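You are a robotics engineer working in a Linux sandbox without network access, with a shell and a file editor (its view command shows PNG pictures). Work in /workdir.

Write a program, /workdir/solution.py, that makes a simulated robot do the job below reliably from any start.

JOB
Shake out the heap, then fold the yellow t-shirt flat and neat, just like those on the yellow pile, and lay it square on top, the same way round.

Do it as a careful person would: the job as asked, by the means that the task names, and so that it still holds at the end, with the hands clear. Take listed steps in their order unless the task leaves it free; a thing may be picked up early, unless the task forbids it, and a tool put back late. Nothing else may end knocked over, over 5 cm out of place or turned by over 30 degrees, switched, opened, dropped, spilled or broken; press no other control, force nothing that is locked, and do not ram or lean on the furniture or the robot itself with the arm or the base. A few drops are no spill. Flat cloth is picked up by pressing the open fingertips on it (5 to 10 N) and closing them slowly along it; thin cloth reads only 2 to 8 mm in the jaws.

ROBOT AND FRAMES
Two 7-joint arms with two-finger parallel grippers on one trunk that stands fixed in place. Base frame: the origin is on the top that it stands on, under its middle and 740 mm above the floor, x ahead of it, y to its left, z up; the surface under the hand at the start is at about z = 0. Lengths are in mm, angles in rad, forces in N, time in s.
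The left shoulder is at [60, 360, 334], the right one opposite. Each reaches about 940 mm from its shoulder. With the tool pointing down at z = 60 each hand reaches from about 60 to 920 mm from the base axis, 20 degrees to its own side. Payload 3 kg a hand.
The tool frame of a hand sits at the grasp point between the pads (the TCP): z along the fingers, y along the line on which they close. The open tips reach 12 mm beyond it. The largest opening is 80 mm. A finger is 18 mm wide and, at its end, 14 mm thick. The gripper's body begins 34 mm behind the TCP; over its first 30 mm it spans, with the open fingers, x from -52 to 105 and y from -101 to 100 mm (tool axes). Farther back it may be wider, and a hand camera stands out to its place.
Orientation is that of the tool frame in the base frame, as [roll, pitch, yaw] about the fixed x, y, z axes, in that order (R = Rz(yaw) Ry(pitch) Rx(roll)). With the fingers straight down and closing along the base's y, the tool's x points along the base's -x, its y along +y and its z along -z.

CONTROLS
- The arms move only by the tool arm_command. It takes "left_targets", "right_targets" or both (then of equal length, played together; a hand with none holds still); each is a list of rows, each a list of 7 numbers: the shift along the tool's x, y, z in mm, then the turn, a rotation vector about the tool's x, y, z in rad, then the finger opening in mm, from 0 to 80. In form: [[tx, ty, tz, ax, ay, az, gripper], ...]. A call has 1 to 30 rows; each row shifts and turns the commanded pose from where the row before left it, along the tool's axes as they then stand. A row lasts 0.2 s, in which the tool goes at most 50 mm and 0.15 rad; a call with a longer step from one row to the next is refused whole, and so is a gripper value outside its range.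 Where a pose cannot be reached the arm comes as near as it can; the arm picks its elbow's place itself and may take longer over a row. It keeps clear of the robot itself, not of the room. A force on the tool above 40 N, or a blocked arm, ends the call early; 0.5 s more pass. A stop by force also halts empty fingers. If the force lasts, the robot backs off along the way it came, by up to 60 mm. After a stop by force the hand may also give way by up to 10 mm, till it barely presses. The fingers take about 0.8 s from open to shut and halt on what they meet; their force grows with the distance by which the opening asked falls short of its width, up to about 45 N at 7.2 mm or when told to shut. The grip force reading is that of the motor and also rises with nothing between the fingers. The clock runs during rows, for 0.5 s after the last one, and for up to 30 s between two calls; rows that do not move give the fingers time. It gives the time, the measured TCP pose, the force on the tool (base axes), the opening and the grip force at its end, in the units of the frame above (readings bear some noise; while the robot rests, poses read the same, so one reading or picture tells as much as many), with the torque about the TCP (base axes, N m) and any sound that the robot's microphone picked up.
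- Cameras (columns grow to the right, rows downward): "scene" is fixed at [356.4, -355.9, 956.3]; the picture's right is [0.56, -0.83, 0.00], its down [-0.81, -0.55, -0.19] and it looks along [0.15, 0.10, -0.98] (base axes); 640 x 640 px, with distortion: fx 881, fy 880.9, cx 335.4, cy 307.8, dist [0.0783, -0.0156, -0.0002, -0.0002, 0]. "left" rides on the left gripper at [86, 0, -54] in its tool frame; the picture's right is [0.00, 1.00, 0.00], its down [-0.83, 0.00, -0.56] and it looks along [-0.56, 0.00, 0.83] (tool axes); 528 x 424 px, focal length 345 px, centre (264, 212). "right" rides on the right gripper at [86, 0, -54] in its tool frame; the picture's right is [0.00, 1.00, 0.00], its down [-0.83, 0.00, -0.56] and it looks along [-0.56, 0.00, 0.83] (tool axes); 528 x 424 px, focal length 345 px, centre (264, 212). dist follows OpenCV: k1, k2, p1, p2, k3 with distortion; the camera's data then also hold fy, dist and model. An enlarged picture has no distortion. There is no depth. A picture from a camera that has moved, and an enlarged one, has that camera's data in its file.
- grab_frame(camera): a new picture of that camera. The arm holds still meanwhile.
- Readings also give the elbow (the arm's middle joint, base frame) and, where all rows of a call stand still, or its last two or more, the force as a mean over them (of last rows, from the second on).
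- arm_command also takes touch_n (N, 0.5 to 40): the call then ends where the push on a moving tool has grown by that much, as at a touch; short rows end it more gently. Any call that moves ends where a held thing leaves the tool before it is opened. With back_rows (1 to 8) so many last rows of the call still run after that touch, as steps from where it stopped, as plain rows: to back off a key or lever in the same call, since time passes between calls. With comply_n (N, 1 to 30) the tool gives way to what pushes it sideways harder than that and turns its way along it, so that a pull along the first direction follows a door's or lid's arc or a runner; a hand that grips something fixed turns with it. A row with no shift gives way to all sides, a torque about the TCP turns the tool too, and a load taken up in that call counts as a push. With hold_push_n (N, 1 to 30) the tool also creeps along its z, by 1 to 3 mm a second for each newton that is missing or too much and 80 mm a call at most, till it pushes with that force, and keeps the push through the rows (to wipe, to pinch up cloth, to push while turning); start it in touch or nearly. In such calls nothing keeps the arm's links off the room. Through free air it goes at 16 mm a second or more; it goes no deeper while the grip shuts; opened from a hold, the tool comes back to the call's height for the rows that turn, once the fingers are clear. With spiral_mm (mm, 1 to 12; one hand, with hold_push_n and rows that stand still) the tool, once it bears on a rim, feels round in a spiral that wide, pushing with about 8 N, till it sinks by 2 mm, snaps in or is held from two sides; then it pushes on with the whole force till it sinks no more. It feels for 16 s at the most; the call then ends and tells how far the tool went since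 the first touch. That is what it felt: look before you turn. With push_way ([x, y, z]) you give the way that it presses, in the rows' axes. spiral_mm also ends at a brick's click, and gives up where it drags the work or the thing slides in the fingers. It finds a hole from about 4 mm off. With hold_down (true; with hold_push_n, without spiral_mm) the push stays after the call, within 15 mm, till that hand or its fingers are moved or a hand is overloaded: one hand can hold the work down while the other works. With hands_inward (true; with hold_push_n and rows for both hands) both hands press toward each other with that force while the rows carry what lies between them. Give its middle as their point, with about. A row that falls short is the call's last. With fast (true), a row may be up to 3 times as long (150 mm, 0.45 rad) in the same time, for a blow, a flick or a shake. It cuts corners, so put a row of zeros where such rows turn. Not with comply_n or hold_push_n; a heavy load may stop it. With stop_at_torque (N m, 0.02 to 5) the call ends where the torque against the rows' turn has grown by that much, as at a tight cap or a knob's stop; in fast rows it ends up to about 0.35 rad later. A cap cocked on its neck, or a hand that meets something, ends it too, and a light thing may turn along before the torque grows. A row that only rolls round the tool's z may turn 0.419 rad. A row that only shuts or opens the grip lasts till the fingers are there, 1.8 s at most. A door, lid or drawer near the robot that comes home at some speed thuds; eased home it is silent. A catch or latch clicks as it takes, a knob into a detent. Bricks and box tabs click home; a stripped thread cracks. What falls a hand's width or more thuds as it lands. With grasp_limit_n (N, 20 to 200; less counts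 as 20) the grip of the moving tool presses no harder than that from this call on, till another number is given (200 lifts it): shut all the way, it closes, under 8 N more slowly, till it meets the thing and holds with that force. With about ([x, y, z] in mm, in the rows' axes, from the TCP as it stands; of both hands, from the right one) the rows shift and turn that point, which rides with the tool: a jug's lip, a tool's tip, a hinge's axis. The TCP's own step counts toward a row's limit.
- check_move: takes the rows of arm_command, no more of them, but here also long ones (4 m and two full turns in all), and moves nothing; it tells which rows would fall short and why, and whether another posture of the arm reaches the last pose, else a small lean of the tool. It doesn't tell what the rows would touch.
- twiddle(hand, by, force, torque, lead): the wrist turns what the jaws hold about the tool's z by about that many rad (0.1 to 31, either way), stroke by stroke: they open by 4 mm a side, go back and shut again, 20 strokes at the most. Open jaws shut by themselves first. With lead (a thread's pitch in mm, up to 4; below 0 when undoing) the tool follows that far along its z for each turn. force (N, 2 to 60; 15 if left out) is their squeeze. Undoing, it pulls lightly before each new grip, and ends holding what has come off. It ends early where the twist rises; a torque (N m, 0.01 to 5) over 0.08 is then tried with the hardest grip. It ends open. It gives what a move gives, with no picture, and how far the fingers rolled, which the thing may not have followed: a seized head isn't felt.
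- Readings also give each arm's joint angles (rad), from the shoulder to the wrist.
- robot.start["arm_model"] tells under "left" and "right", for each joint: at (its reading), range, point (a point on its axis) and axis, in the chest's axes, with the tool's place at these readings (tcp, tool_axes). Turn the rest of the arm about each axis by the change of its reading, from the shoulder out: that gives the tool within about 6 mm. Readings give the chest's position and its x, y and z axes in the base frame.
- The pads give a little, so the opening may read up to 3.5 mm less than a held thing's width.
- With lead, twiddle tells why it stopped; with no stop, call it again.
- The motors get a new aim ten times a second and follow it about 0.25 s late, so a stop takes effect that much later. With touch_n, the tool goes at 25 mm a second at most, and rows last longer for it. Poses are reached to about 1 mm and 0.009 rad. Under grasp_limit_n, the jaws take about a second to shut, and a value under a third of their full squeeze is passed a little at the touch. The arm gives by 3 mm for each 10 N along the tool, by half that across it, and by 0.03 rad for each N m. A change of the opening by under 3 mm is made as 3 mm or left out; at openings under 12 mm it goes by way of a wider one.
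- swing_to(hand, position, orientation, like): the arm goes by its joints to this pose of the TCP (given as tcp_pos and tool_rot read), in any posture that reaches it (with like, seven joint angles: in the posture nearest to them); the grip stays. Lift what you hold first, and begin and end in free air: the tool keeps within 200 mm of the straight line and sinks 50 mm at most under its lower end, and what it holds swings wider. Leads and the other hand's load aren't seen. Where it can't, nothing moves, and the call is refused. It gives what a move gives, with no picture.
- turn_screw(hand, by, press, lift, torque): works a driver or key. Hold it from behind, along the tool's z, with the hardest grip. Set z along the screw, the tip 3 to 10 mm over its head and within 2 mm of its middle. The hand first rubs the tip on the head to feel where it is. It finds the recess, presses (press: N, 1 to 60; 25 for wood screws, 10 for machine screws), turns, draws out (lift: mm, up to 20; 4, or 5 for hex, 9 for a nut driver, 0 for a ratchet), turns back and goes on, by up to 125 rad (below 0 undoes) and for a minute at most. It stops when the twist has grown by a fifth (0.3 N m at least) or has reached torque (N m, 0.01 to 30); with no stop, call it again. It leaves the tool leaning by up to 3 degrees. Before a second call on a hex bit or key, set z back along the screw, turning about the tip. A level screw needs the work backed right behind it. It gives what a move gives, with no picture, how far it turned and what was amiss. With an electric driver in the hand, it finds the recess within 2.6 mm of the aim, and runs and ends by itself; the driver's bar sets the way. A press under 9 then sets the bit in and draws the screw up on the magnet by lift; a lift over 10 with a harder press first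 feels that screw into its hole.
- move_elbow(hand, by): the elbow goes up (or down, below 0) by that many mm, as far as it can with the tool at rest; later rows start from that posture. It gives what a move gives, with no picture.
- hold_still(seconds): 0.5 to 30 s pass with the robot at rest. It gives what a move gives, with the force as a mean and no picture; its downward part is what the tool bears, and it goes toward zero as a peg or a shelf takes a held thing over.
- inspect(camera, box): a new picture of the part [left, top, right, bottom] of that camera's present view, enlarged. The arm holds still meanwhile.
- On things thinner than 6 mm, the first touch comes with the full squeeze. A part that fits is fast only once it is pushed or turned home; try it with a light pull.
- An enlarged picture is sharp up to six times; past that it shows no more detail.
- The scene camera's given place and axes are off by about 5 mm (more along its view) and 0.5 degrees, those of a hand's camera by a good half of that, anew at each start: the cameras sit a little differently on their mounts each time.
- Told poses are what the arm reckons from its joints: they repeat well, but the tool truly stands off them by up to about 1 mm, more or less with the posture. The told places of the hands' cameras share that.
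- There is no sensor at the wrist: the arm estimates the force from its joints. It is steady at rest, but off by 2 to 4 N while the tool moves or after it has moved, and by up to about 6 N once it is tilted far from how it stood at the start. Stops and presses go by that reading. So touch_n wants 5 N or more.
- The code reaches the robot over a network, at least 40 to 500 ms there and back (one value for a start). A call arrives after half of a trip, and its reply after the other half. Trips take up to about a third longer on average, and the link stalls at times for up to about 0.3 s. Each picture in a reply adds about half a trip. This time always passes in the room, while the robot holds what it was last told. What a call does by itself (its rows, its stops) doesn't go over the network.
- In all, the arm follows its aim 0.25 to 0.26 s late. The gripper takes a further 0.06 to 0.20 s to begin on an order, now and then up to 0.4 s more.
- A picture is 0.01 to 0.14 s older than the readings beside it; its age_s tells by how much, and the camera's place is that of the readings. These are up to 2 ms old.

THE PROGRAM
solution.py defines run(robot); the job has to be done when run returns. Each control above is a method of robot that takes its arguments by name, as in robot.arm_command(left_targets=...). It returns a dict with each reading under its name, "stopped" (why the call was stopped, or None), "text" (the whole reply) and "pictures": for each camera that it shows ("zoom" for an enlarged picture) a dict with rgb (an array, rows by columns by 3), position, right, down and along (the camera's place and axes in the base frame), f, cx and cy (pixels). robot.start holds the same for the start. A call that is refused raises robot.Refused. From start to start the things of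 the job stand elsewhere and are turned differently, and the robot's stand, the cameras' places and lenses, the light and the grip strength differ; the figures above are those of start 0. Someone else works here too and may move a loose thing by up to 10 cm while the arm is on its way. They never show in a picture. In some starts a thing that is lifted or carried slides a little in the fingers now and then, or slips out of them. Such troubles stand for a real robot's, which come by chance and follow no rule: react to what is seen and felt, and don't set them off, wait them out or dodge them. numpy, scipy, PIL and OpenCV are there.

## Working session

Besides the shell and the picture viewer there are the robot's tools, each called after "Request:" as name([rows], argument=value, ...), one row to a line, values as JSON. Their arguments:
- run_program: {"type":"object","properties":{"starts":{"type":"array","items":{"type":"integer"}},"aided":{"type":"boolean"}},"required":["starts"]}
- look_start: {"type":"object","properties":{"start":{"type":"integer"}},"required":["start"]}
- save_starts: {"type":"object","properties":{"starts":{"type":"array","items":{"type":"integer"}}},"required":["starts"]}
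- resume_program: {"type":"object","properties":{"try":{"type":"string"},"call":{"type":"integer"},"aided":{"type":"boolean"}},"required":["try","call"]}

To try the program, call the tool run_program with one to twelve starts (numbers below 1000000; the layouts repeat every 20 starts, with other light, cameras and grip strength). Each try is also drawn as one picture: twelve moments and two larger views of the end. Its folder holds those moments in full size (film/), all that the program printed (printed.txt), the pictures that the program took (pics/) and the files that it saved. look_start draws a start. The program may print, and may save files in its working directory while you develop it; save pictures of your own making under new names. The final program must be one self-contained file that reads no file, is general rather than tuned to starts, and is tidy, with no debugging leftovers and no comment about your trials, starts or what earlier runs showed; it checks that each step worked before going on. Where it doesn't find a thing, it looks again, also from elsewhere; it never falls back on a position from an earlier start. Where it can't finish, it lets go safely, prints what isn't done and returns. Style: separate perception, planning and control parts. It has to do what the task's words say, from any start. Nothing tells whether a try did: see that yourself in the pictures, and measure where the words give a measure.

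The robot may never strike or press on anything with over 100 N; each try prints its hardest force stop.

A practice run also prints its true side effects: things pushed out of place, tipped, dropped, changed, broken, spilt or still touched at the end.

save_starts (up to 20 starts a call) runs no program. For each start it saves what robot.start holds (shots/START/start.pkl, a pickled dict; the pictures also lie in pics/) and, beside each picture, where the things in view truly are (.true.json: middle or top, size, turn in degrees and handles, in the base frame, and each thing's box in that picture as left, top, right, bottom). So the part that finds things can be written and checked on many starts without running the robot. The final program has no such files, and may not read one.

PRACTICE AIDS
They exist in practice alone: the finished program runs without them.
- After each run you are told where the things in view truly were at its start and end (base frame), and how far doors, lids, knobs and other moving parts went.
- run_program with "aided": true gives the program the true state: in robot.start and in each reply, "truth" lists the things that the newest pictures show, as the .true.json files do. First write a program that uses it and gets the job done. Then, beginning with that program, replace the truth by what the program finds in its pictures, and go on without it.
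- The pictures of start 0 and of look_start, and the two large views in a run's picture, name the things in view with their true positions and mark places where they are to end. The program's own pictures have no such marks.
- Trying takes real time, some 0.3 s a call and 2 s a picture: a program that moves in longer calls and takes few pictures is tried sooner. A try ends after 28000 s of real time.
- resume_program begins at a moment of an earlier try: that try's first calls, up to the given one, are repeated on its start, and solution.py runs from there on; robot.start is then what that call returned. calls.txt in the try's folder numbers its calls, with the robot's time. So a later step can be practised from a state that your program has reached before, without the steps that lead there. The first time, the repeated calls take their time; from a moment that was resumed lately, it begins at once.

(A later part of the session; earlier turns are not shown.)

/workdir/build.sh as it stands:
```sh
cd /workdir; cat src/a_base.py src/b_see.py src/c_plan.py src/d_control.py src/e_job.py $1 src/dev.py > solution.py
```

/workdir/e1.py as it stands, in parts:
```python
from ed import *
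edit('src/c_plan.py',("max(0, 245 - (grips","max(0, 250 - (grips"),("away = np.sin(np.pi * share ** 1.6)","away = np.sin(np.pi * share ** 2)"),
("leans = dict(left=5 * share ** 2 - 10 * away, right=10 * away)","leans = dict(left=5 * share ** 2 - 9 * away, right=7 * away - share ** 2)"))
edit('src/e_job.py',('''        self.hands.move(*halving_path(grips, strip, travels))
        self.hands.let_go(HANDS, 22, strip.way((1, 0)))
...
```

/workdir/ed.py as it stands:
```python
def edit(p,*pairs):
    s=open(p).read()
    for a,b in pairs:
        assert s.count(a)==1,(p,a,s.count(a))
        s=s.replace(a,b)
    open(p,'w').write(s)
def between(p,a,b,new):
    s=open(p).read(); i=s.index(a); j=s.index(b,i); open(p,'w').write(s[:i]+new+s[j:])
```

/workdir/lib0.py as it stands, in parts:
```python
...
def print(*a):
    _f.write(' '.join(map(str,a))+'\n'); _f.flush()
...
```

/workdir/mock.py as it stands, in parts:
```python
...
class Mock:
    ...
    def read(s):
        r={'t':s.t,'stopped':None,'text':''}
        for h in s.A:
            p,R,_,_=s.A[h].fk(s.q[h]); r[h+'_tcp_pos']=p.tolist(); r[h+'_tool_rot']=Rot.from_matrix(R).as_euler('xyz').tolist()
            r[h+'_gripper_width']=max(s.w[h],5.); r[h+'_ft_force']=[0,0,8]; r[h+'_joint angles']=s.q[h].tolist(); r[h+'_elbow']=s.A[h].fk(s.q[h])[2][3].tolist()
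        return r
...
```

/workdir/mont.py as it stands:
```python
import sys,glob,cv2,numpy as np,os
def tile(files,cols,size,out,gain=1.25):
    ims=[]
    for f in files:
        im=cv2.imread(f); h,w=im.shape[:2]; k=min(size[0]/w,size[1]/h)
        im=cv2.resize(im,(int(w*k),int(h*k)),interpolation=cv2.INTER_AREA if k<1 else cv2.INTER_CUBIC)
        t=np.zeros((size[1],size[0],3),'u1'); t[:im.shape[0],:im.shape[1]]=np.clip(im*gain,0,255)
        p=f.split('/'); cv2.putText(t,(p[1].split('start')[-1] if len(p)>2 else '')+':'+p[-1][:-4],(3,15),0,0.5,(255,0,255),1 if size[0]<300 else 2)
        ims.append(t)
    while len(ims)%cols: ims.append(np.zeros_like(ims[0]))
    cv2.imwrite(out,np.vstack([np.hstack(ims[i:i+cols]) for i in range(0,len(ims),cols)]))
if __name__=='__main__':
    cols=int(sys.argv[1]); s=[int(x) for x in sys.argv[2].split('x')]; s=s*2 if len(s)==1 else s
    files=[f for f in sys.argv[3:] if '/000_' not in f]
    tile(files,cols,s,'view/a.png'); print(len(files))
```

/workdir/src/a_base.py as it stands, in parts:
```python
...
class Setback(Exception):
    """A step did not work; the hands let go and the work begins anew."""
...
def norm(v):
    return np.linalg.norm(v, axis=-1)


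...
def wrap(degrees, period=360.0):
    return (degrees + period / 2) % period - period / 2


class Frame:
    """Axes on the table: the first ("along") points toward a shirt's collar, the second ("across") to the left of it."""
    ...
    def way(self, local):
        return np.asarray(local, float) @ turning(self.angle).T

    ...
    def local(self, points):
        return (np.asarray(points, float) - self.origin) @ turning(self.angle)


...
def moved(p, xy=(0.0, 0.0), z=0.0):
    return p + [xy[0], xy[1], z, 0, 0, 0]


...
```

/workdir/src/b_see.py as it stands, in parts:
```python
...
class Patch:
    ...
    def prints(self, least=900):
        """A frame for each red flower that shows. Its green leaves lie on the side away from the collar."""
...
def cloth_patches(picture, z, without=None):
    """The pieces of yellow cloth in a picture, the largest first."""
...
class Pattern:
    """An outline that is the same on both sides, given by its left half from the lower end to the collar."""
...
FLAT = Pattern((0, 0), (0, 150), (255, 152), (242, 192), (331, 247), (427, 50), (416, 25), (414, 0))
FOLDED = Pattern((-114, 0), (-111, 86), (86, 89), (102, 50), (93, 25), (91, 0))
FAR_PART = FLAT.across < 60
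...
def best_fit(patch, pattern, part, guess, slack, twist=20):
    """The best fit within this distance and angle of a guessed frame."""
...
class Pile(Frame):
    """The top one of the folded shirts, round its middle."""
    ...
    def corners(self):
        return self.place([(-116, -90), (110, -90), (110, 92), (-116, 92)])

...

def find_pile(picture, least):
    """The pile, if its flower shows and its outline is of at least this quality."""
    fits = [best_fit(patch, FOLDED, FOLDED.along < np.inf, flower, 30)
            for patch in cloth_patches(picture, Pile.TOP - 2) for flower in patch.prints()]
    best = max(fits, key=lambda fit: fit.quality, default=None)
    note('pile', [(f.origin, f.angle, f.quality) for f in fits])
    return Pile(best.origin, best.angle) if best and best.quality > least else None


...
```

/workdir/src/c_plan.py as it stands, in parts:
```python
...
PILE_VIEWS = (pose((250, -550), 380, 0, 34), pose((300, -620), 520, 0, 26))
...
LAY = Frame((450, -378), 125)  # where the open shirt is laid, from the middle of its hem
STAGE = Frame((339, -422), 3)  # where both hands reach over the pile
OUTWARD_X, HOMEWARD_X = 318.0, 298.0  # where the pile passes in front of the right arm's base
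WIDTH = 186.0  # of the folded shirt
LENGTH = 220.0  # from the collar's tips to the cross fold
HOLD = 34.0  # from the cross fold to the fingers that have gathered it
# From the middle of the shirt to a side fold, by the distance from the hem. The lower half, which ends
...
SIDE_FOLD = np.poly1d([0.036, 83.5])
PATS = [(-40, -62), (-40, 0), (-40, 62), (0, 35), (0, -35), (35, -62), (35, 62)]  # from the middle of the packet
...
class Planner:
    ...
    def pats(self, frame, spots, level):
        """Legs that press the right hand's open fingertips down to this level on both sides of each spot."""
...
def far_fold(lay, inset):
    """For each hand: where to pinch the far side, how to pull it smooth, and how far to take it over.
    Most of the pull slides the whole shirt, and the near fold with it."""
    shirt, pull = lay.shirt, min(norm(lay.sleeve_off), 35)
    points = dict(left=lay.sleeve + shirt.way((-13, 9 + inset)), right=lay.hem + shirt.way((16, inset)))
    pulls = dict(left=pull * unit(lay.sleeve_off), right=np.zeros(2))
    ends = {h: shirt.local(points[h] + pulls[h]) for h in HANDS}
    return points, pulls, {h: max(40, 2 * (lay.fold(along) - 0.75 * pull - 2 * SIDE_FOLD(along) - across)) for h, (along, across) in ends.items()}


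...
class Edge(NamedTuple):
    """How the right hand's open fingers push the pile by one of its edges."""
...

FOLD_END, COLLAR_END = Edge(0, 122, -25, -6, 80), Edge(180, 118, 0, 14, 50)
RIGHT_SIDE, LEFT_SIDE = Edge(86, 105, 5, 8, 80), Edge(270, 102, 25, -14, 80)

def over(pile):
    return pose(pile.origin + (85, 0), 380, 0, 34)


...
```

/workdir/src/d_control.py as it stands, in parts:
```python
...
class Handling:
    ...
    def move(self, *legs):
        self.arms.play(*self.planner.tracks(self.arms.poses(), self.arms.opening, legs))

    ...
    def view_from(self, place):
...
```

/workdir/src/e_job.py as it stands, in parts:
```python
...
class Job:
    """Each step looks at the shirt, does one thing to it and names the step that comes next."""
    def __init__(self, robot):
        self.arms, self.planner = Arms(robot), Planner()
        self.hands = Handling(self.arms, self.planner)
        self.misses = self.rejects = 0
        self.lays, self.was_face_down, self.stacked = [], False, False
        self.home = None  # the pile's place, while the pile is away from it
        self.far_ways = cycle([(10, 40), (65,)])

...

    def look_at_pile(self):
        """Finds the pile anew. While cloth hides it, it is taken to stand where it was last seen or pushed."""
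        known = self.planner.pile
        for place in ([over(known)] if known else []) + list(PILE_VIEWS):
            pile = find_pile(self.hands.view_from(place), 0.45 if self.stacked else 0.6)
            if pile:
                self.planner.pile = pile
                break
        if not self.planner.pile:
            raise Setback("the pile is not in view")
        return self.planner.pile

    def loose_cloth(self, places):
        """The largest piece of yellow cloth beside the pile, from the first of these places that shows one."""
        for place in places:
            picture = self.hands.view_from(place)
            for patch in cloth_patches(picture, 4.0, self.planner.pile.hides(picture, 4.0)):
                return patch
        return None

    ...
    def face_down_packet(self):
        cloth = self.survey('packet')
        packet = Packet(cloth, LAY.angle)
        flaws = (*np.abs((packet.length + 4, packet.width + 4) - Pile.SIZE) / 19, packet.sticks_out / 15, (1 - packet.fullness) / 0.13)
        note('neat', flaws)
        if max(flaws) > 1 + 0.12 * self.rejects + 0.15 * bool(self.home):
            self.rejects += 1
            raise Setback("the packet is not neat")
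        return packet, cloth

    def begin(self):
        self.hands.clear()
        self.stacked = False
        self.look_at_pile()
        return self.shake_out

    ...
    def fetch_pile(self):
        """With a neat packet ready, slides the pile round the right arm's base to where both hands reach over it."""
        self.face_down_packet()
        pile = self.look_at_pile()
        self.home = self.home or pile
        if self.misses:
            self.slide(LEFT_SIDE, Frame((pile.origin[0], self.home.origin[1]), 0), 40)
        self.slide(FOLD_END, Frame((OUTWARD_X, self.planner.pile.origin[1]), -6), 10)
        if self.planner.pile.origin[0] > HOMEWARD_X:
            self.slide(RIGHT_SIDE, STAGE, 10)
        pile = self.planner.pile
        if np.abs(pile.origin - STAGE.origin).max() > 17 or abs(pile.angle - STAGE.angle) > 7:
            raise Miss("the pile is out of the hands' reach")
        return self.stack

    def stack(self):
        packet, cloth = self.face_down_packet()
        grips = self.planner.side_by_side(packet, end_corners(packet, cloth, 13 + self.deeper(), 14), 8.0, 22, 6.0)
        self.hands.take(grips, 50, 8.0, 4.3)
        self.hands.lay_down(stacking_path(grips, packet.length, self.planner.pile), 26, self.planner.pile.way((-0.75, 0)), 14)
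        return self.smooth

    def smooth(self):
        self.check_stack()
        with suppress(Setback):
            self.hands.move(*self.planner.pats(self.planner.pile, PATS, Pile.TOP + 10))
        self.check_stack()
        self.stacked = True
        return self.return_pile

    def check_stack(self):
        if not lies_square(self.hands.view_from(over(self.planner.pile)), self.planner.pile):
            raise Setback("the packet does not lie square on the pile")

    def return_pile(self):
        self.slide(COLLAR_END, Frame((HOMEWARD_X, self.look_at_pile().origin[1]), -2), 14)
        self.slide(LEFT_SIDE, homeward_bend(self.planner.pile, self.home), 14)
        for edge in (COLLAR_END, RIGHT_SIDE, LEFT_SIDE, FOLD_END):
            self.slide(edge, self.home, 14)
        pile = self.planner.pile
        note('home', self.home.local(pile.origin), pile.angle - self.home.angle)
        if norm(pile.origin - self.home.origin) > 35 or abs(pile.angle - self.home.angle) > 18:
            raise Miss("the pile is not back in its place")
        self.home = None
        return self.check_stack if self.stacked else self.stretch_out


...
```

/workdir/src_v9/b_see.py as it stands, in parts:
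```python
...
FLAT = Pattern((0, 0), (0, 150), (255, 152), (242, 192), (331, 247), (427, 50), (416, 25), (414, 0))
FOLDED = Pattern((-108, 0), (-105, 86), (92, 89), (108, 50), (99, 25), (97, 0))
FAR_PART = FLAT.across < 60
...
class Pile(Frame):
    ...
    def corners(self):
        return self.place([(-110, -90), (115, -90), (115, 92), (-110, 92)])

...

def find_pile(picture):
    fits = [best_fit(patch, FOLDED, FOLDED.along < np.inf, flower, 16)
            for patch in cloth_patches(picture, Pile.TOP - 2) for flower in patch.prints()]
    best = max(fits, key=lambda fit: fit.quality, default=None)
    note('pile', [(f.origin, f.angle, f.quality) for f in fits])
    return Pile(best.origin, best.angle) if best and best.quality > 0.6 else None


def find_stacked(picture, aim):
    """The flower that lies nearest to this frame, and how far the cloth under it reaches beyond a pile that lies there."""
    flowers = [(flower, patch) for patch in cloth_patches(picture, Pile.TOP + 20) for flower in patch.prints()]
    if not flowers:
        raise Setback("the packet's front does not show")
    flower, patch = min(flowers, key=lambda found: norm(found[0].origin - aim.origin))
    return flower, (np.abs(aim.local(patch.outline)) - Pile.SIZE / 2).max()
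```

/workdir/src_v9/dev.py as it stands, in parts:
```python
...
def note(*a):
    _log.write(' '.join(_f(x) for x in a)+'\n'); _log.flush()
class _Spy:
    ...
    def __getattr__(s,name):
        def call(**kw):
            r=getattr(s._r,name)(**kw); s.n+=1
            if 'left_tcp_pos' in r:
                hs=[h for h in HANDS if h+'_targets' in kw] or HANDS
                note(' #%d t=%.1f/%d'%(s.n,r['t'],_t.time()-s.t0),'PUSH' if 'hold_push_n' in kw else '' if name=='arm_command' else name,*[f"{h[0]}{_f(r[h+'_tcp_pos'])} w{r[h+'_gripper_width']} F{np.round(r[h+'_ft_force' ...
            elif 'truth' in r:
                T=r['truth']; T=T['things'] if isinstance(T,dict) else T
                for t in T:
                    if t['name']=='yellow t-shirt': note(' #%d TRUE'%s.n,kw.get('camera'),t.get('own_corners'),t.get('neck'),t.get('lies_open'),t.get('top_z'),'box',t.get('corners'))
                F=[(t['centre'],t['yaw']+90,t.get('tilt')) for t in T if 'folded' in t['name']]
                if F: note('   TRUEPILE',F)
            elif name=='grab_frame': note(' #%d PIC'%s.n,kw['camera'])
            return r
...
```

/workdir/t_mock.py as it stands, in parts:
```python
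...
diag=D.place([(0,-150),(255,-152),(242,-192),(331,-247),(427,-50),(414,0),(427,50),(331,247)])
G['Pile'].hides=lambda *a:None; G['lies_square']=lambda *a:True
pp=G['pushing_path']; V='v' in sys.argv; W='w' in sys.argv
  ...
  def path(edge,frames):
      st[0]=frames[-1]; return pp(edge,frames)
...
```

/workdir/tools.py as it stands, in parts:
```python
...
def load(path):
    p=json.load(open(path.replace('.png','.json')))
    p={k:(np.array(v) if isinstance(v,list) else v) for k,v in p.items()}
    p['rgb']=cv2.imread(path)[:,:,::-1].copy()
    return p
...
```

View /workdir/runs/034_start55/film.png

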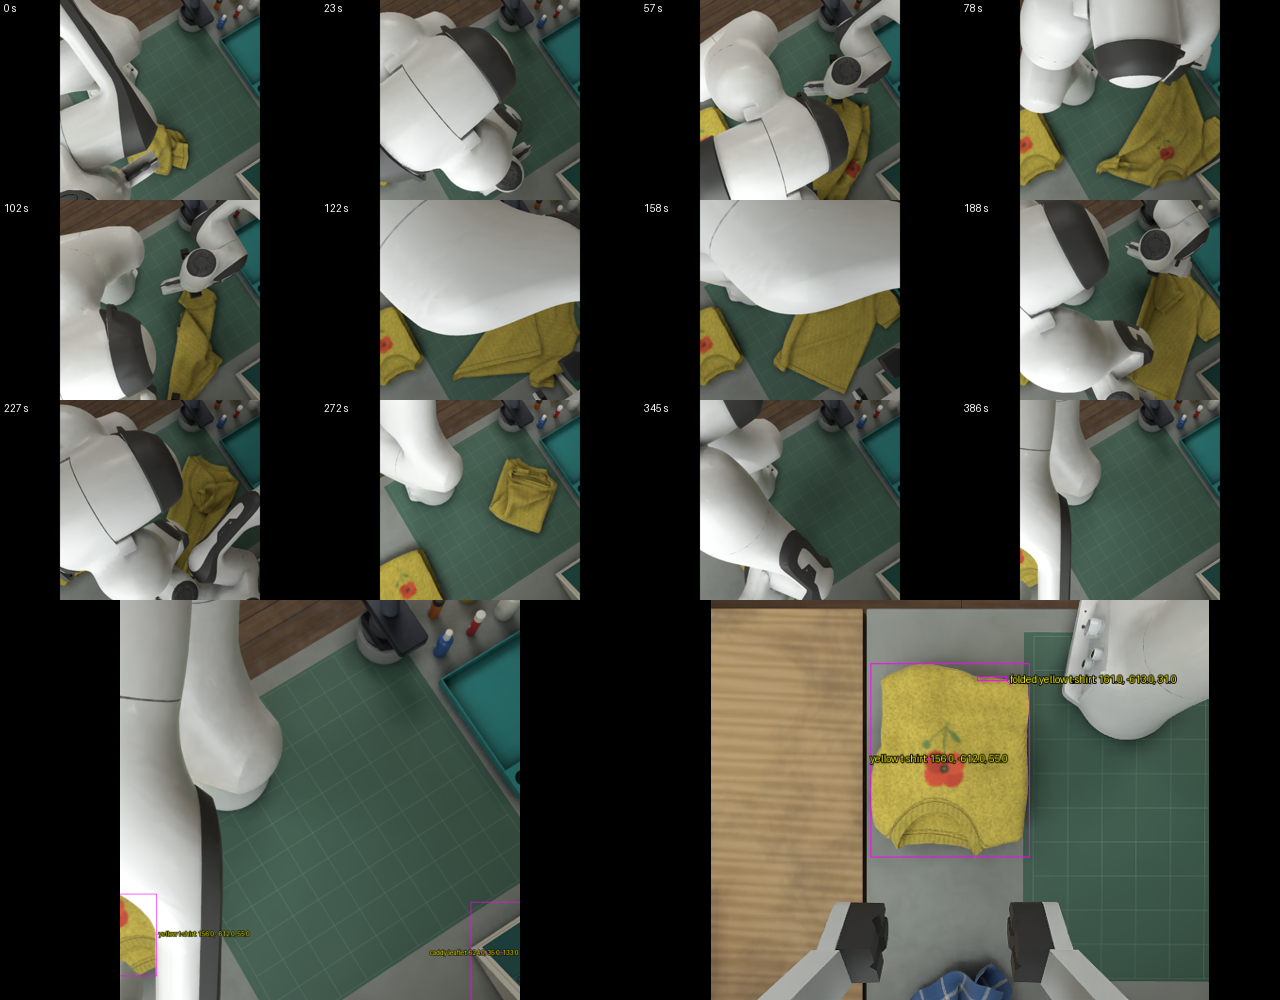

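```bash
cd /workdir && python3 mont.py 3 528x424 runs/034_start55/pics/{128,125,142,147,162}_right.png; grep -n "" runs/034_start55/calls.txt | sed -n 100,106p; cat pv.py; cat hm.py
```

```text
5
100:100 300.8 s arm_command
101:101 307.0 s arm_command
102:102 313.7 s arm_command
103:103 316.4 s arm_command
104:104 318.3 s arm_command
105:105 324.1 s arm_command
106:106 326.2 s arm_command
"""pv.py cols scale z file...: plan views round the pile"""
import sys,numpy as np,cv2,tools,json,glob,re
from ov import sheet
def pile(d):
    for l in open(d+'/log.txt'):
        if l.startswith('pile [[['): m=re.findall(r'\[\[(-?[\d.]+) (-?[\d.]+)\] (-?[\d.]+) ([\d.]+)\]',l)
    return [float(x) for x in max(m,key=lambda q:float(q[3]))[:3]]
def draw(f,s,z):
    x,y,a=pile(f.split('/pics')[0]); a=np.radians(a); R=np.array([[np.cos(a),-np.sin(a)],[np.sin(a),np.cos(a)]])
    c,al=np.meshgrid(np.arange(140,-140,-s),np.arange(165,-150,-s)); xy=np.dstack([al,c])@R.T+[x,y]
    p=tools.load(f); u,v,_=tools.project(p,np.dstack([xy,np.full(c.shape,z)])); im=cv2.remap(p['rgb'],u.astype('f4'),v.astype('f4'),cv2.INTER_CUBIC)
    im=np.clip(im*(225./np.percentile(im[...,0],97)),0,255).astype('u1')
    q=np.array([(-108.5,-94.5),(120.5,-94.5),(120.5,94.5),(-108.5,94.5)])
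    cv2.polylines(im,[np.column_stack([(140-q[:,1])/s,(165-q[:,0])/s]).round().astype('i4')],True,(0,0,255),1)
    t=f.split('/'); cv2.putText(im,t[1].split('start')[-1]+':'+t[-1][:3],(3,im.shape[0]-6),0,0.5,(255,0,255),2); return im
if __name__=='__main__': sheet([draw(f,float(sys.argv[2]),float(sys.argv[3]) ) for f in sys.argv[4:]],int(sys.argv[1]))
"""height map by plane sweep: hm(files, centre, angle, zs)"""
import sys,numpy as np,cv2,tools
from ov import sheet
from pv import pile
def hm(fs,c,a,zs,s=1.0):
    a=np.radians(a); R=np.array([[np.cos(a),-np.sin(a)],[np.sin(a),np.cos(a)]])
    ac,al=np.meshgrid(np.arange(130,-130,-s),np.arange(150,-140,-s)); xy=np.dstack([al,ac])@R.T+c
    P=[tools.load(f) for f in fs]; G=[np.log(p['rgb'][...,:2].astype('f4').sum(2)+10) for p in P]; sc=[]
    B=lambda x,k:cv2.GaussianBlur(x,(0,0),k)
    for z in zs:
        W=[]
        for p,g in zip(P,G):
            u,v,_=tools.project(p,np.dstack([xy,np.full(ac.shape,z)])); w=cv2.remap(g,u.astype('f4'),v.astype('f4'),cv2.INTER_CUBIC); w=B(w,0.8)-B(w,3.5); W.append(w/np.sqrt(B(w*w,4)+1e-5))
        sc.append(sum(B(W[i]*W[j],5) for i in range(len(W)) for j in range(i)))
    sc=np.array(sc); H=cv2.medianBlur(zs[sc.argmax(0)].astype('f4'),5)
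    u,v,_=tools.project(P[0],np.dstack([xy,H])); im=cv2.remap(P[0]['rgb'],u.astype('f4'),v.astype('f4'),cv2.INTER_CUBIC)
    im=np.clip(im*(225./np.percentile(im[...,0],97)),0,255).astype('u1')
    col=cv2.applyColorMap(np.clip((H-zs[0])*255/(zs[-1]-zs[0]),0,255).astype('u1'),cv2.COLORMAP_TURBO)[...,::-1].copy()
    col=cv2.resize(col,None,fx=1.5,fy=1.5)
    for i in range(25,H.shape[0]-20,30):
        for j in range(25,H.shape[1]-20,30): cv2.putText(col,'%d'%H[i,j],(int(j*1.5)-8,int(i*1.5)+4),0,0.4,(0,0,0),1)
    return [cv2.resize(im,None,fx=1.5,fy=1.5),col]
if __name__=='__main__':
    ims=[]
    for a in sys.argv[1:]:
        d,ks=a.split(':'); d='runs/'+d; x,y,h=pile(d); ims+=hm([f'{d}/pics/{k}_right.png' for k in ks.split(',')],(x,y),h,np.arange(30,95,1.))
    sheet(ims,4)
```

View /workdir/view/a.png

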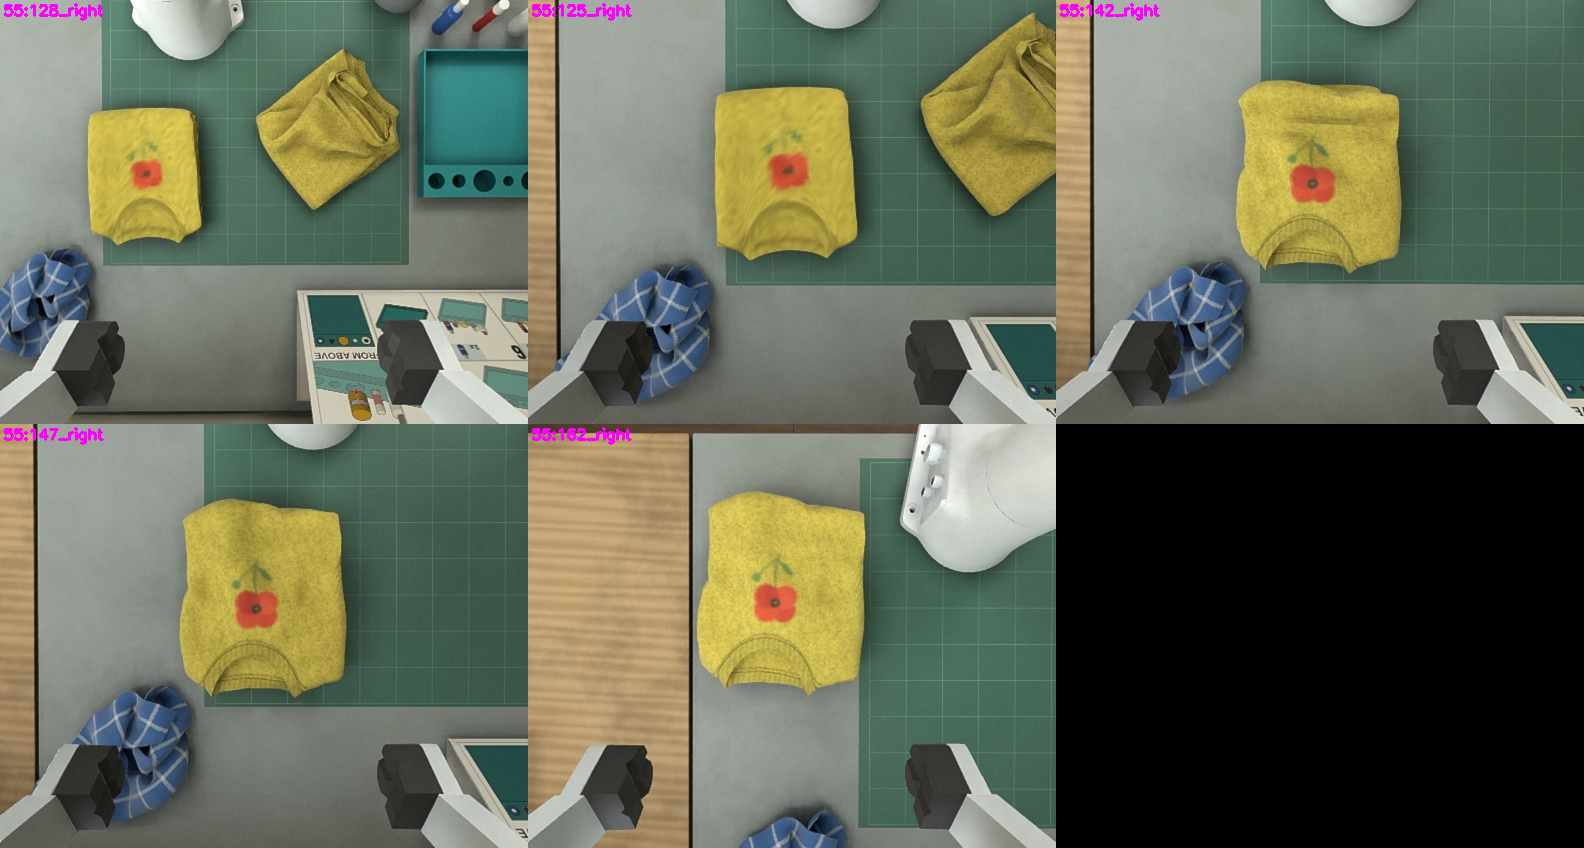

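```bash
cd /workdir && python3 - <<'E'
import json,glob
for f in sorted(glob.glob('shots/2/pics/*.true.json'))[:1]+sorted(glob.glob('shots/1/pics/*right*.true.json'))[:1]:
    T=json.load(open(f)); T=T['things'] if isinstance(T,dict) else T
    for t in T:
        if 'folded' in t['name']: print(f,t)
E
cat > /tmp/e4.py <<'E'
import sys; sys.path.insert(0,'/workdir')
from ed import *
A,B,C,D,E=['/workdir/src/'+n for n in ('a_base.py','b_see.py','c_plan.py','d_control.py','e_job.py')]
edit(B,('FOLDED = Pattern((-114, 0), (-111, 86), (86, 89), (102, 50), (93, 25), (91, 0))','FOLDED = Pattern((-108, 0), (-105, 86), (92, 89), (108, 50), (99, 25), (97, 0))'),
('self.place([(-116, -90), (110, -90), (110, 92), (-116, 92)])','self.place([(-110, -90), (115, -90), (115, 92), (-110, 92)])'))
s=open(B).read(); s=s[:s.index('def find_pile')]+'''def find_pile(picture):
    fits = [best_fit(patch, FOLDED, FOLDED.along < np.inf, flower, 16)
            for patch in cloth_patches(picture, Pile.TOP - 2) for flower in patch.prints()]
    best = max(fits, key=lambda fit: fit.quality, default=None)
    note('pile', [(f.origin, f.angle, f.quality) for f in fits])
    return Pile(best.origin, best.angle) if best and best.quality > 0.6 else None


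class Stack:
    """The packet as it lies on the pile. It hides the pile, which is then followed by the packet's flower."""
    TOP = Pile.TOP + 14

    def __init__(self, picture, pile):
        flower, patch = self.flower_on(picture, pile)
        self.pile_from_flower = Frame(flower.local(pile.origin), wrap(pile.angle - flower.angle))
        rim = pile.local(patch.outline)
        overhang = (np.abs(rim) - Pile.SIZE / 2).max()
        self.is_square = np.abs(pile.local(flower.origin) - (15, 0)).max() < 26 and abs(self.pile_from_flower.angle) < 28 and overhang < 23
        note('stacked', pile.local(flower.origin), -self.pile_from_flower.angle, overhang, rim.min(0), rim.max(0))

    def flower_on(self, picture, pile):
        flowers = [(flower, patch) for patch in cloth_patches(picture, self.TOP) for flower in patch.prints()]
        if not flowers:
            raise Setback("the packet's front does not show")
        return min(flowers, key=lambda found: norm(found[0].origin - pile.origin))

    def find_pile(self, picture, expected):
        flower, _ = self.flower_on(picture, expected)
        note('under', flower.place(self.pile_from_flower.origin), flower.angle + self.pile_from_flower.angle)
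        return Pile(flower.place(self.pile_from_flower.origin), flower.angle + self.pile_from_flower.angle)
'''
open(B,'w').write(s)
edit(C,('STAGE = Frame((339, -422), 3)','STAGE = Frame((353, -422), 4)'),('318.0, 298.0','320.0, 293.0'),
('Edge(0, 122, -25, -6, 80), Edge(180, 118, 0, 14, 50)','Edge(0, 117, -25, -6, 80), Edge(180, 124, 0, 14, 50)'),
('Edge(86, 105, 5, 8, 80), Edge(270, 102, 25, -14, 80)','Edge(87, 100, 5, 8, 80), Edge(268, 100, 28, -14, 80)'),
('LENGTH = 220.0','LENGTH = 216.0'),('HOLD = 34.0','HOLD = 32.0'),
('pile.origin + (85, 0)','pile.origin + (90, 0)'),
('- 0.75 * pull - 2 * SIDE_FOLD(along) - across))','- 0.75 * pull - 2 * SIDE_FOLD(along) + 4 - across))'))
between(E,'    def look_at_pile','    def loose_cloth','''    def look_at_pile(self):
        """Finds the pile anew. While loose cloth hides it, it is taken to stand where it was last seen or pushed."""
        known = self.planner.pile
        for place in ([over(known)] if known else []) + list(PILE_VIEWS):
            picture = self.hands.view_from(place)
            pile = self.stacked.find_pile(picture, known) if self.stacked else find_pile(picture)
            if pile:
                self.planner.pile = pile
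                break
        if not self.planner.pile:
            raise Setback("the pile is not in view")
        return self.planner.pile

''')
between(E,'    def smooth','    def return_pile','''    def smooth(self):
        self.check_stack()
        with suppress(Setback):
            self.hands.move(*self.planner.pats(self.planner.pile, PATS, Pile.TOP + 10))
        self.check_stack()
        return self.return_pile

    def check_stack(self):
        self.stacked = Stack(self.hands.view_from(over(self.planner.pile)), self.planner.pile)
        if not self.stacked.is_square:
            raise Setback("the packet does not lie square on the pile")

''')
edit(E,('self.lays, self.was_face_down, self.stacked = [], False, False','self.lays, self.was_face_down, self.stacked = [], False, None'),
('        self.stacked = False\n','        self.stacked = None\n'),
('(packet.length + 4, packet.width + 4) - Pile.SIZE','(packet.length + 12, packet.width + 7) - Pile.SIZE'),
('self.planner.pile.origin[1]), -6), 10)','self.planner.pile.origin[1]), -9), 10)'),
('way((-0.75, 0)), 14)','way((-0.5, 0)), 12)'),
('np.abs(pile.origin - STAGE.origin).max() > 17','np.abs(pile.origin - STAGE.origin).max() > 18'))
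E
python3 /tmp/e4.py; sed -i "s/G\['lies_square'\]=lambda \*a:True/G['Stack']=type('S',(),dict(__init__=lambda *a:None,is_square=True,find_pile=lambda s,p,k:k))/" t_mock.py; python3 t_mock.py 14 12 4 15 | cut -c1-200 | grep -v SWING
```

```text
shots/2/pics/000_left.true.json {'name': 'folded yellow t-shirt', 'centre': [252.0, -580.0, 31.0], 'size': [189.0, 229.0, 21.0], 'yaw': -83.0, 'tilt': 0, 'foot_top_z': [21.0, 42.0]}
shots/2/pics/000_left.true.json {'name': 'folded yellow t-shirt', 'centre': [264.0, -570.0, 10.0], 'size': [189.0, 229.0, 21.0], 'yaw': -86.0, 'tilt': 0, 'foot_top_z': [-2.0, 22.0]}
shots/1/pics/000_right.true.json {'name': 'folded yellow t-shirt', 'centre': [241.0, -606.0, 31.0], 'size': [189.0, 229.0, 21.0], 'yaw': -86.0, 'tilt': 0, 'foot_top_z': [21.0, 42.0]}
shots/1/pics/000_right.true.json {'name': 'folded yellow t-shirt', 'centre': [254.0, -600.0, 10.0], 'size': [189.0, 229.0, 21.0], 'yaw': -89.0, 'tilt': 0, 'foot_top_z': [-2.0, 22.0]}
===== 14 [101.0, -553.0, 3.39]
push 0 goal [320 -553] -9.00 plan [320 -553] -9.00
  plan 35 strain [1.16 0.00 0.14 0.00] at 23 lean [15.85]
BAD  t=13.3 30 {'r': ([201, -559, 19], 'err 0', 'mar 0.03 j4', 'own 33', 'q3 -2.1')} gap (499, 11, 1, 1) jump 0.35
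push 87 goal [353 -422] 4.00 plan [348 -422] 4.00
grips {left:[392 -153 23 -145 -22 -6.00] right:[268 -239 23 35 22 6.00]}
  plan 20 strain [0.00 0.00 0.00 0.49 0.00 0.00 0.92] at 19 lean [10.68 7.90]
  plan 40 strain [0.00 0.04 0.00 0.50 0.00 0.00 0.90] at 0 lean [0.00 0.00]
push 180 goal [293 -422] -2.00 plan [293 -422] -2.00
push 268 goal [293 -548] -0.30 plan [293 -548] -0.30
push 180 goal [101 -553] 3.39 plan [101 -553] 3.39
  plan 32 strain [0.76 0.00 0.97 0.00] at 8 lean [12.41]
home [0.00 0.00] 0.00
time 89.3 4.199653387069702
===== 12 [182.0, -586.0, 12.38]
push 0 goal [320 -586] -9.00 plan [320 -586] -9.00
push 87 goal [353 -422] 4.00 plan [353 -422] 4.00
grips {left:[392 -153 23 -145 -22 -6.00] right:[268 -239 23 35 22 6.00]}
  plan 20 strain [0.00 0.00 0.00 0.49 0.00 0.00 0.92] at 19 lean [10.68 7.90]
  plan 40 strain [0.00 0.12 0.00 0.50 0.00 0.00 0.90] at 0 lean [0.00 0.00]
push 180 goal [293 -422] -2.00 plan [293 -422] -2.00
push 268 goal [292 -573] 1.00 plan [292 -573] 1.00
push 180 goal [182 -586] 12.38 plan [182 -586] 12.38
  plan 24 strain [0.03 0.00 0.97 0.00] at 11 lean [0.78]
home [-0.00 0.00] 0.00
time 89.10000000000001 4.1720592975616455
===== 4 [110.0, -559.0, 12.01]
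push 0 goal [320 -559] -9.00 plan [320 -559] -9.00
  plan 35 strain [1.20 0.00 0.17 0.00] at 23 lean [15.04]
BAD  t=13.3 30 {'r': ([201, -565, 19], 'err 0', 'mar 0.02 j4', 'own 32', 'q3 -2.1')} gap (532, 5, 1, 1) jump 0.29
push 87 goal [353 -422] 4.00 plan [351 -422] 4.00
grips {left:[392 -153 23 -145 -22 -6.00] right:[268 -239 23 35 22 6.00]}
  plan 20 strain [0.00 0.00 0.00 0.49 0.00 0.00 0.92] at 19 lean [10.68 7.90]
  plan 40 strain [0.00 0.08 0.00 0.50 0.00 0.00 0.90] at 0 lean [0.00 0.00]
push 180 goal [293 -422] -2.00 plan [293 -422] -2.00
push 268 goal [292 -538] 1.00 plan [292 -538] 1.00
push 180 goal [110 -559] 12.01 plan [110 -559] 12.01
  plan 32 strain [0.77 0.00 1.04 0.00] at 26 lean [13.82]
home [0.00 0.00] 0.00
time 90.8 4.733816385269165
===== 15 [158.0, -597.0, -3.97]
push 0 goal [320 -597] -9.00 plan [320 -597] -9.00
push 87 goal [353 -422] 4.00 plan [353 -422] 4.00
grips {left:[392 -153 23 -145 -22 -6.00] right:[268 -239 23 35 22 6.00]}
  plan 20 strain [0.00 0.00 0.00 0.49 0.00 0.00 0.92] at 19 lean [10.68 7.90]
  plan 40 strain [0.00 0.12 0.00 0.50 0.00 0.00 0.90] at 0 lean [0.00 0.00]
push 180 goal [293 -422] -2.00 plan [293 -422] -2.00
push 268 goal [293 -606] -3.99 plan [293 -606] -3.99
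push 180 goal [158 -597] -3.97 plan [158 -597] -3.97
  plan 24 strain [0.00 0.00 0.97 0.00] at 8 lean [0.15]
home [-0.00 0.00] 0.00
time 90.8 4.146246433258057
```

```bash
cd /workdir && cat > x/res.py <<'E'

def run(robot):
    job = Job(robot)
    job.look_at_pile()
    def once():
        job.begin = lambda: None
        return job.fetch_pile
    job.begin = once
    back = job.return_pile
    def return_pile():
        for dy in (-70, 70): job.hands.view_from(moved(over(job.planner.pile), (0, dy), -60))
        return back()
    job.return_pile = return_pile
    job.run()
E
sh build.sh x/res.py; sed -i 's/l\[:200\] for l/l[:330] for l/' src/dev.py; sh build.sh x/res.py
```

```text
(no output)
```

Request:
resume_program(try="029_start55", call=80, aided=true)

```text
start 55: the program ran to its end; ended at 391 s after 52 calls; force stops 0; side effects: none; picture: runs/035_start55/film.png
truly, at the start (base frame, mm): yellow t-shirt middle [311.0, -352.0, 32.0], its own corners (two of the hem, then the upper outer ends) [[316.0, -431.0, 1.0], [307.0, -359.0, 1.0], [409.0, -302.0, 1.0], [234.0, -407.0, 1.0]], the middle of its top edge [333.0, -268.0, 5.0], 20% lying open; caddy leaflet middle [624.0, 35.0, 133.0], turned -90.0 degrees; folded yellow t-shirt middle [157.0, -598.0, 31.0], turned -94.0 degrees; folded yellow t-shirt middle [167.0, -599.0, 10.0], turned -97.0 degrees; checked cloth middle [545.0, -604.0, 18.0], its own corners [[558.0, -573.0, 1.0], [454.0, -569.0, 37.0], [487.0, -541.0, 25.0], [600.0, -737.0, 6.0]], 30% lying open
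truly, at the end (base frame, mm): yellow t-shirt middle [147.0, -599.0, 55.0], its own corners (two of the hem, then the upper outer ends) [[243.0, -539.0, 43.0], [205.0, -612.0, 46.0], [191.0, -566.0, 60.0], [169.0, -594.0, 53.0]], the middle of its top edge [267.0, -624.0, 43.0], 29% lying open; caddy leaflet middle [624.0, 35.0, 133.0], turned -90.0 degrees
```

```bash
cd /workdir; sed -n '/push 87/,$p' runs/035_start55/log.txt | grep -v "^  plan" | cut -c1-420 | sed 's/\[\[[-0-9. ]*\] \[[-0-9. ]*\] \[[-0-9. ]*\] \[[-0-9. ]*\]\] \[/[/' | cut -c1-330; ls runs/035_start55/pics/*.png | tr '\n' ' '
```

```text
push 87 goal [353 -422] 4.00 plan [353 -422] 4.00
 #11 t=279.7/43  r[347 -535 19.20] w79.9 F[-1, 0, 0] q3=0.3 e[190 -471 613] 
 #12 t=281.6/45  r[330 -530 280] w79.9 F[-2, 0, -1] q3=0.3 e[6.20 -257 639] 
 #13 t=284.0/48  r[443 -422 380] w79.9 F[-4, -2, 0] q3=0.4 e[102 -350 658] 
 #14 TRUE right [186 -37 2.00] 0.28 51 box [[118 -94 13.00] [233 -244 15.00] [389 -147 12.00] [282 3.00 4.00]]
   TRUEPILE [[[356 -423 31] 3.00 0] [[362 -421 10.00] 2.00 0]]
pile [[[356 -427] 3.98 0.95]]
STEP stack
 #15 t=286.3/51  r[430 -239 500] w79.9 F[-1, -2, 1] q3=0.5 e[92 -328 657] 
 #16 t=288.0/53 swing_to l[480 230 420] w79.9 F[0, -1, 0] q3=0.0 e[22 371 658] r[430 -240 500] w79.9 F[-2, 0, 0] q3=0.1 e[97 -347 658] 
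 #17 TRUE right [186 -37 2.00] 0.28 51 box [[118 -94 13.00] [233 -244 15.00] [389 -147 12.00] [282 3.00 4.00]]
look packet 40585
packet [252 -123] 127 size 225 193 out 2.60 full 0.93
neat [0.44 0.59 0.17 0.53]
grips {left:[372 -150 23 -143 -22 -6.00] right:[240 -230 23 37 22 6.00]}
 #18 t=295.9/66  l[374 -149 27] w49.7 F[2, -2, -1] q3=0.6 e[304 219 499] r[241 -228 29] w50.0 F[-1, 0, 3] q3=0.2 e[172 -299 635] 
 #19 t=297.5/78 PUSH l[372 -150 19.20] w50.0 F[0, 0, 5] q3=0.6 e[305 215 494] r[239 -229 23] w50.0 F[-3, -1, 1] q3=0.2 e[180 -296 631] 
 #20 t=299.2/90 PUSH l[372 -150 18.80] w50.0 F[0, 1, 8] q3=0.6 e[305 214 494] r[237 -230 18.20] w50.0 F[-1, -1, 6] q3=0.2 e[186 -294 628] 
 #21 t=300.8/102 PUSH l[372 -150 18.80] w50.0 F[2, 1, 8] q3=0.6 e[305 214 494] r[237 -230 18.10] w50.0 F[-2, -1, 9] q3=0.2 e[186 -293 628] 
 #22 t=307.1/160 PUSH l[372 -151 20] w6.8 F[1, -1, 8] q3=0.6 e[305 215 494] r[236 -230 18.70] w7.9 F[-2, 0, 9] q3=0.2 e[185 -294 628] 
 #23 t=313.8/233  l[428 -340 206] w6.5 F[0, -3, 0] q3=0.4 e[241 150 507] r[441 -504 207] w6.8 F[-1, -1, 0] q3=-1.3 e[83 -453 646] 
 #24 t=316.5/293  l[272 -351 71] w6.5 F[0, 0, 0] q3=0.3 e[194 102 483] r[282 -515 70] w6.8 F[0, 0, 0] q3=-1.8 e[72 -485 635] 
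 #25 t=323.1/347  l[262 -351 80] w26.3 F[0, 1, -2] q3=0.4 e[205 110 486] r[270 -516 84] w25.9 F[-1, 0, -2] q3=-1.6 e[95 -445 648]  left hand out of reach, approached as far as the arm can: row 2 (row 2: the arm would meet the robot's body; short by 4.0 mm and 0.035 rad)
SOFT the left hand fell short
 #26 t=324.4/354  l[262 -351 80] w40.3 F[-2, 0, -1] q3=0.4 e[206 110 485] r[270 -516 84] w40.0 F[-1, -2, -2] q3=-1.6 e[95 -445 648] 
 #27 t=326.7/366  l[262 -352 86] w40.3 F[0, 0, -2] q3=0.4 e[204 111 489] r[270 -516 144] w40.0 F[-1, -2, 0] q3=-1.1 e[-9.90 -448 641]  left hand out of reach, approached as far as the arm can: row 1 (row 1: the arm would meet the robot's body; short by 54.0 mm and 0.087 rad)
 #28 t=328.5/367  l[262 -352 86] w40.3 F[-2, -2, -2] q3=0.4 e[204 111 489] r[270 -516 200] w40.0 F[-2, -3, -1] q3=-0.9 e[-62 -435 627]  left hand out of reach, approached as far as the arm can: row 1 (row 1: the arm would meet the robot's body; short by 71.0 mm and 0.087 rad)
STEP smooth
 #29 t=334.0/373  l[480 229 421] w79.9 F[-1, -1, 0] q3=0.1 e[19.00 361 658] r[445 -427 380] w79.9 F[-3, -2, -1] q3=0.2 e[104 -360 658] 
 #30 TRUE right [457 -438 43] 0.28 86 box [[265 -519 68] [444 -526 36] [445 -332 51] [253 -348 54]]
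   TRUEPILE [[[356 -423 31] 3.00 0] [[362 -421 10.00] 2.00 0]]
stacked [4.38 -15.82] 6.72 13.16 [-119 -108] [117 93]
 #31 t=342.2/420  r[354 -397 67] w79.9 F[-3, -1, 1] q3=0.0 e[162 -388 643] 
 #32 t=347.3/455  r[387 -364 110] w79.9 F[0, -1, -1] q3=0.2 e[109 -352 657] 
 #33 t=350.1/457  r[447 -427 380] w79.9 F[-2, -1, 2] q3=-0.0 e[106 -367 657] 
 #34 TRUE right [461 -439 43] 0.30 75 box [[253 -515 65] [447 -525 32] [446 -332 49] [252 -342 60]]
   TRUEPILE [[[356 -423 31] 3.00 0] [[362 -421 10.00] 2.00 0]]
stacked [6.26 -15.80] 6.86 13.02 [-121 -108] [120 94]
STEP return_pile
 #35 t=352.2/461  r[446 -498 320] w79.9 F[-3, 0, 0] q3=-0.1 e[128 -380 653] 
 #36 TRUE right [461 -439 43] 0.30 75 box [[253 -515 65] [447 -525 32] [446 -332 49] [252 -342 60]]
   TRUEPILE [[[356 -423 31] 3.00 0] [[362 -421 10.00] 2.00 0]]
 #37 t=353.9/464  r[446 -357 320] w79.9 F[-3, 0, 1] q3=0.0 e[114 -358 656] 
 #38 TRUE right [461 -439 43] 0.30 75 box [[253 -515 65] [447 -525 32] [446 -332 49] [252 -342 60]]
   TRUEPILE [[[356 -423 31] 3.00 0] [[362 -421 10.00] 2.00 0]]
 #39 t=355.6/467  r[447 -427 380] w79.9 F[-2, 1, -2] q3=-0.0 e[105 -367 657] 
 #40 TRUE right [461 -439 43] 0.30 75 box [[253 -515 65] [447 -525 32] [446 -332 49] [252 -342 60]]
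   TRUEPILE [[[356 -423 31] 3.00 0] [[362 -421 10.00] 2.00 0]]
under [357 -427] 3.74
push 180 goal [293 -427] -2.00 plan [293 -427] -2.00
 #41 t=362.6/508  r[426 -431 279] w50.0 F[-1, -1, 1] q3=-0.0 e[37 -359 660] 
 #42 t=365.0/510  r[382 -427 380] w79.9 F[-1, -1, 0] q3=-0.0 e[42 -358 660] 
 #43 TRUE right [399 -447 43] 0.29 75 box [[186 -507 65] [379 -532 32] [393 -340 49] [198 -335 60]]
   TRUEPILE [[[295 -423 31] -1.00 0] [[299 -425 10.00] -2.00 0]]
under [296 -428] -0.88
push 268 goal [293 -611] -3.88 plan [293 -611] -3.88
 #44 t=373.1/576  r[328 -491 19.80] w79.9 F[-1, 2, 0] q3=2.6 e[249 -334 599] 
 #45 t=376.4/592  r[431 -517 279] w79.9 F[-1, 0, 1] q3=1.0 e[85 -175 602] 
 #46 t=379.6/595  r[383 -610 380] w79.9 F[-3, 1, 0] q3=0.6 e[111 -354 657] 
 #47 TRUE right [390 -647 43] 0.30 75 box [[171 -683 65] [361 -728 31] [395 -539 49] [202 -512 60]]
   TRUEPILE [[[289 -611 31] -8.00 0] [[292 -619 10.00] -9.00 0]]
under [290 -616] -6.99
push 180 goal [159 -602] -3.77 plan [159 -602] -3.77
 #48 t=386.5/630  r[291 -612 279] w50.0 F[-1, 0, -1] q3=0.4 e[60 -264 646] 
 #49 t=388.9/632  r[248 -600 380] w79.9 F[-1, 0, 1] q3=0.5 e[58 -242 638] 
 #50 TRUE right [267 -624 43] 0.29 75 box [[51 -677 65] [245 -707 31] [264 -517 49] [69 -504 59]]
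   TRUEPILE [[[163 -596 31] -3.00 0] [[165 -600 10.00] -4.00 0]]
under [165 -600] -2.20
home [5.91 2.16] 1.57
STEP check_stack
 #51 t=390.5/635  r[254 -600 380] w79.9 F[-2, -1, 1] q3=0.5 e[60 -245 640] 
 #52 TRUE right [267 -624 43] 0.29 75 box [[51 -677 65] [245 -707 31] [264 -517 49] [69 -504 59]]
   TRUEPILE [[[163 -596 31] -3.00 0] [[165 -600 10.00] -4.00 0]]
stacked [6.21 -16.18] 7.24 11.53 [-121 -106] [120 93]
runs/035_start55/pics/111_right.png runs/035_start55/pics/113_right.png runs/035_start55/pics/115_right.png runs/035_start55/pics/120_right.png runs/035_start55/pics/125_right.png runs/035_start55/pics/128_right.png runs/035_start55/pics/144_right.png runs/035_start55/pics/148_right.png runs/035_start55/pics/151_right.png runs/035_start55/pics/153_right.png runs/035_start55/pics/155_right.png runs/035_start55/pics/158_right.png runs/035_start55/pics/163_right.png runs/035_start55/pics/166_right.png runs/035_start55/pics/168_right.png 
```

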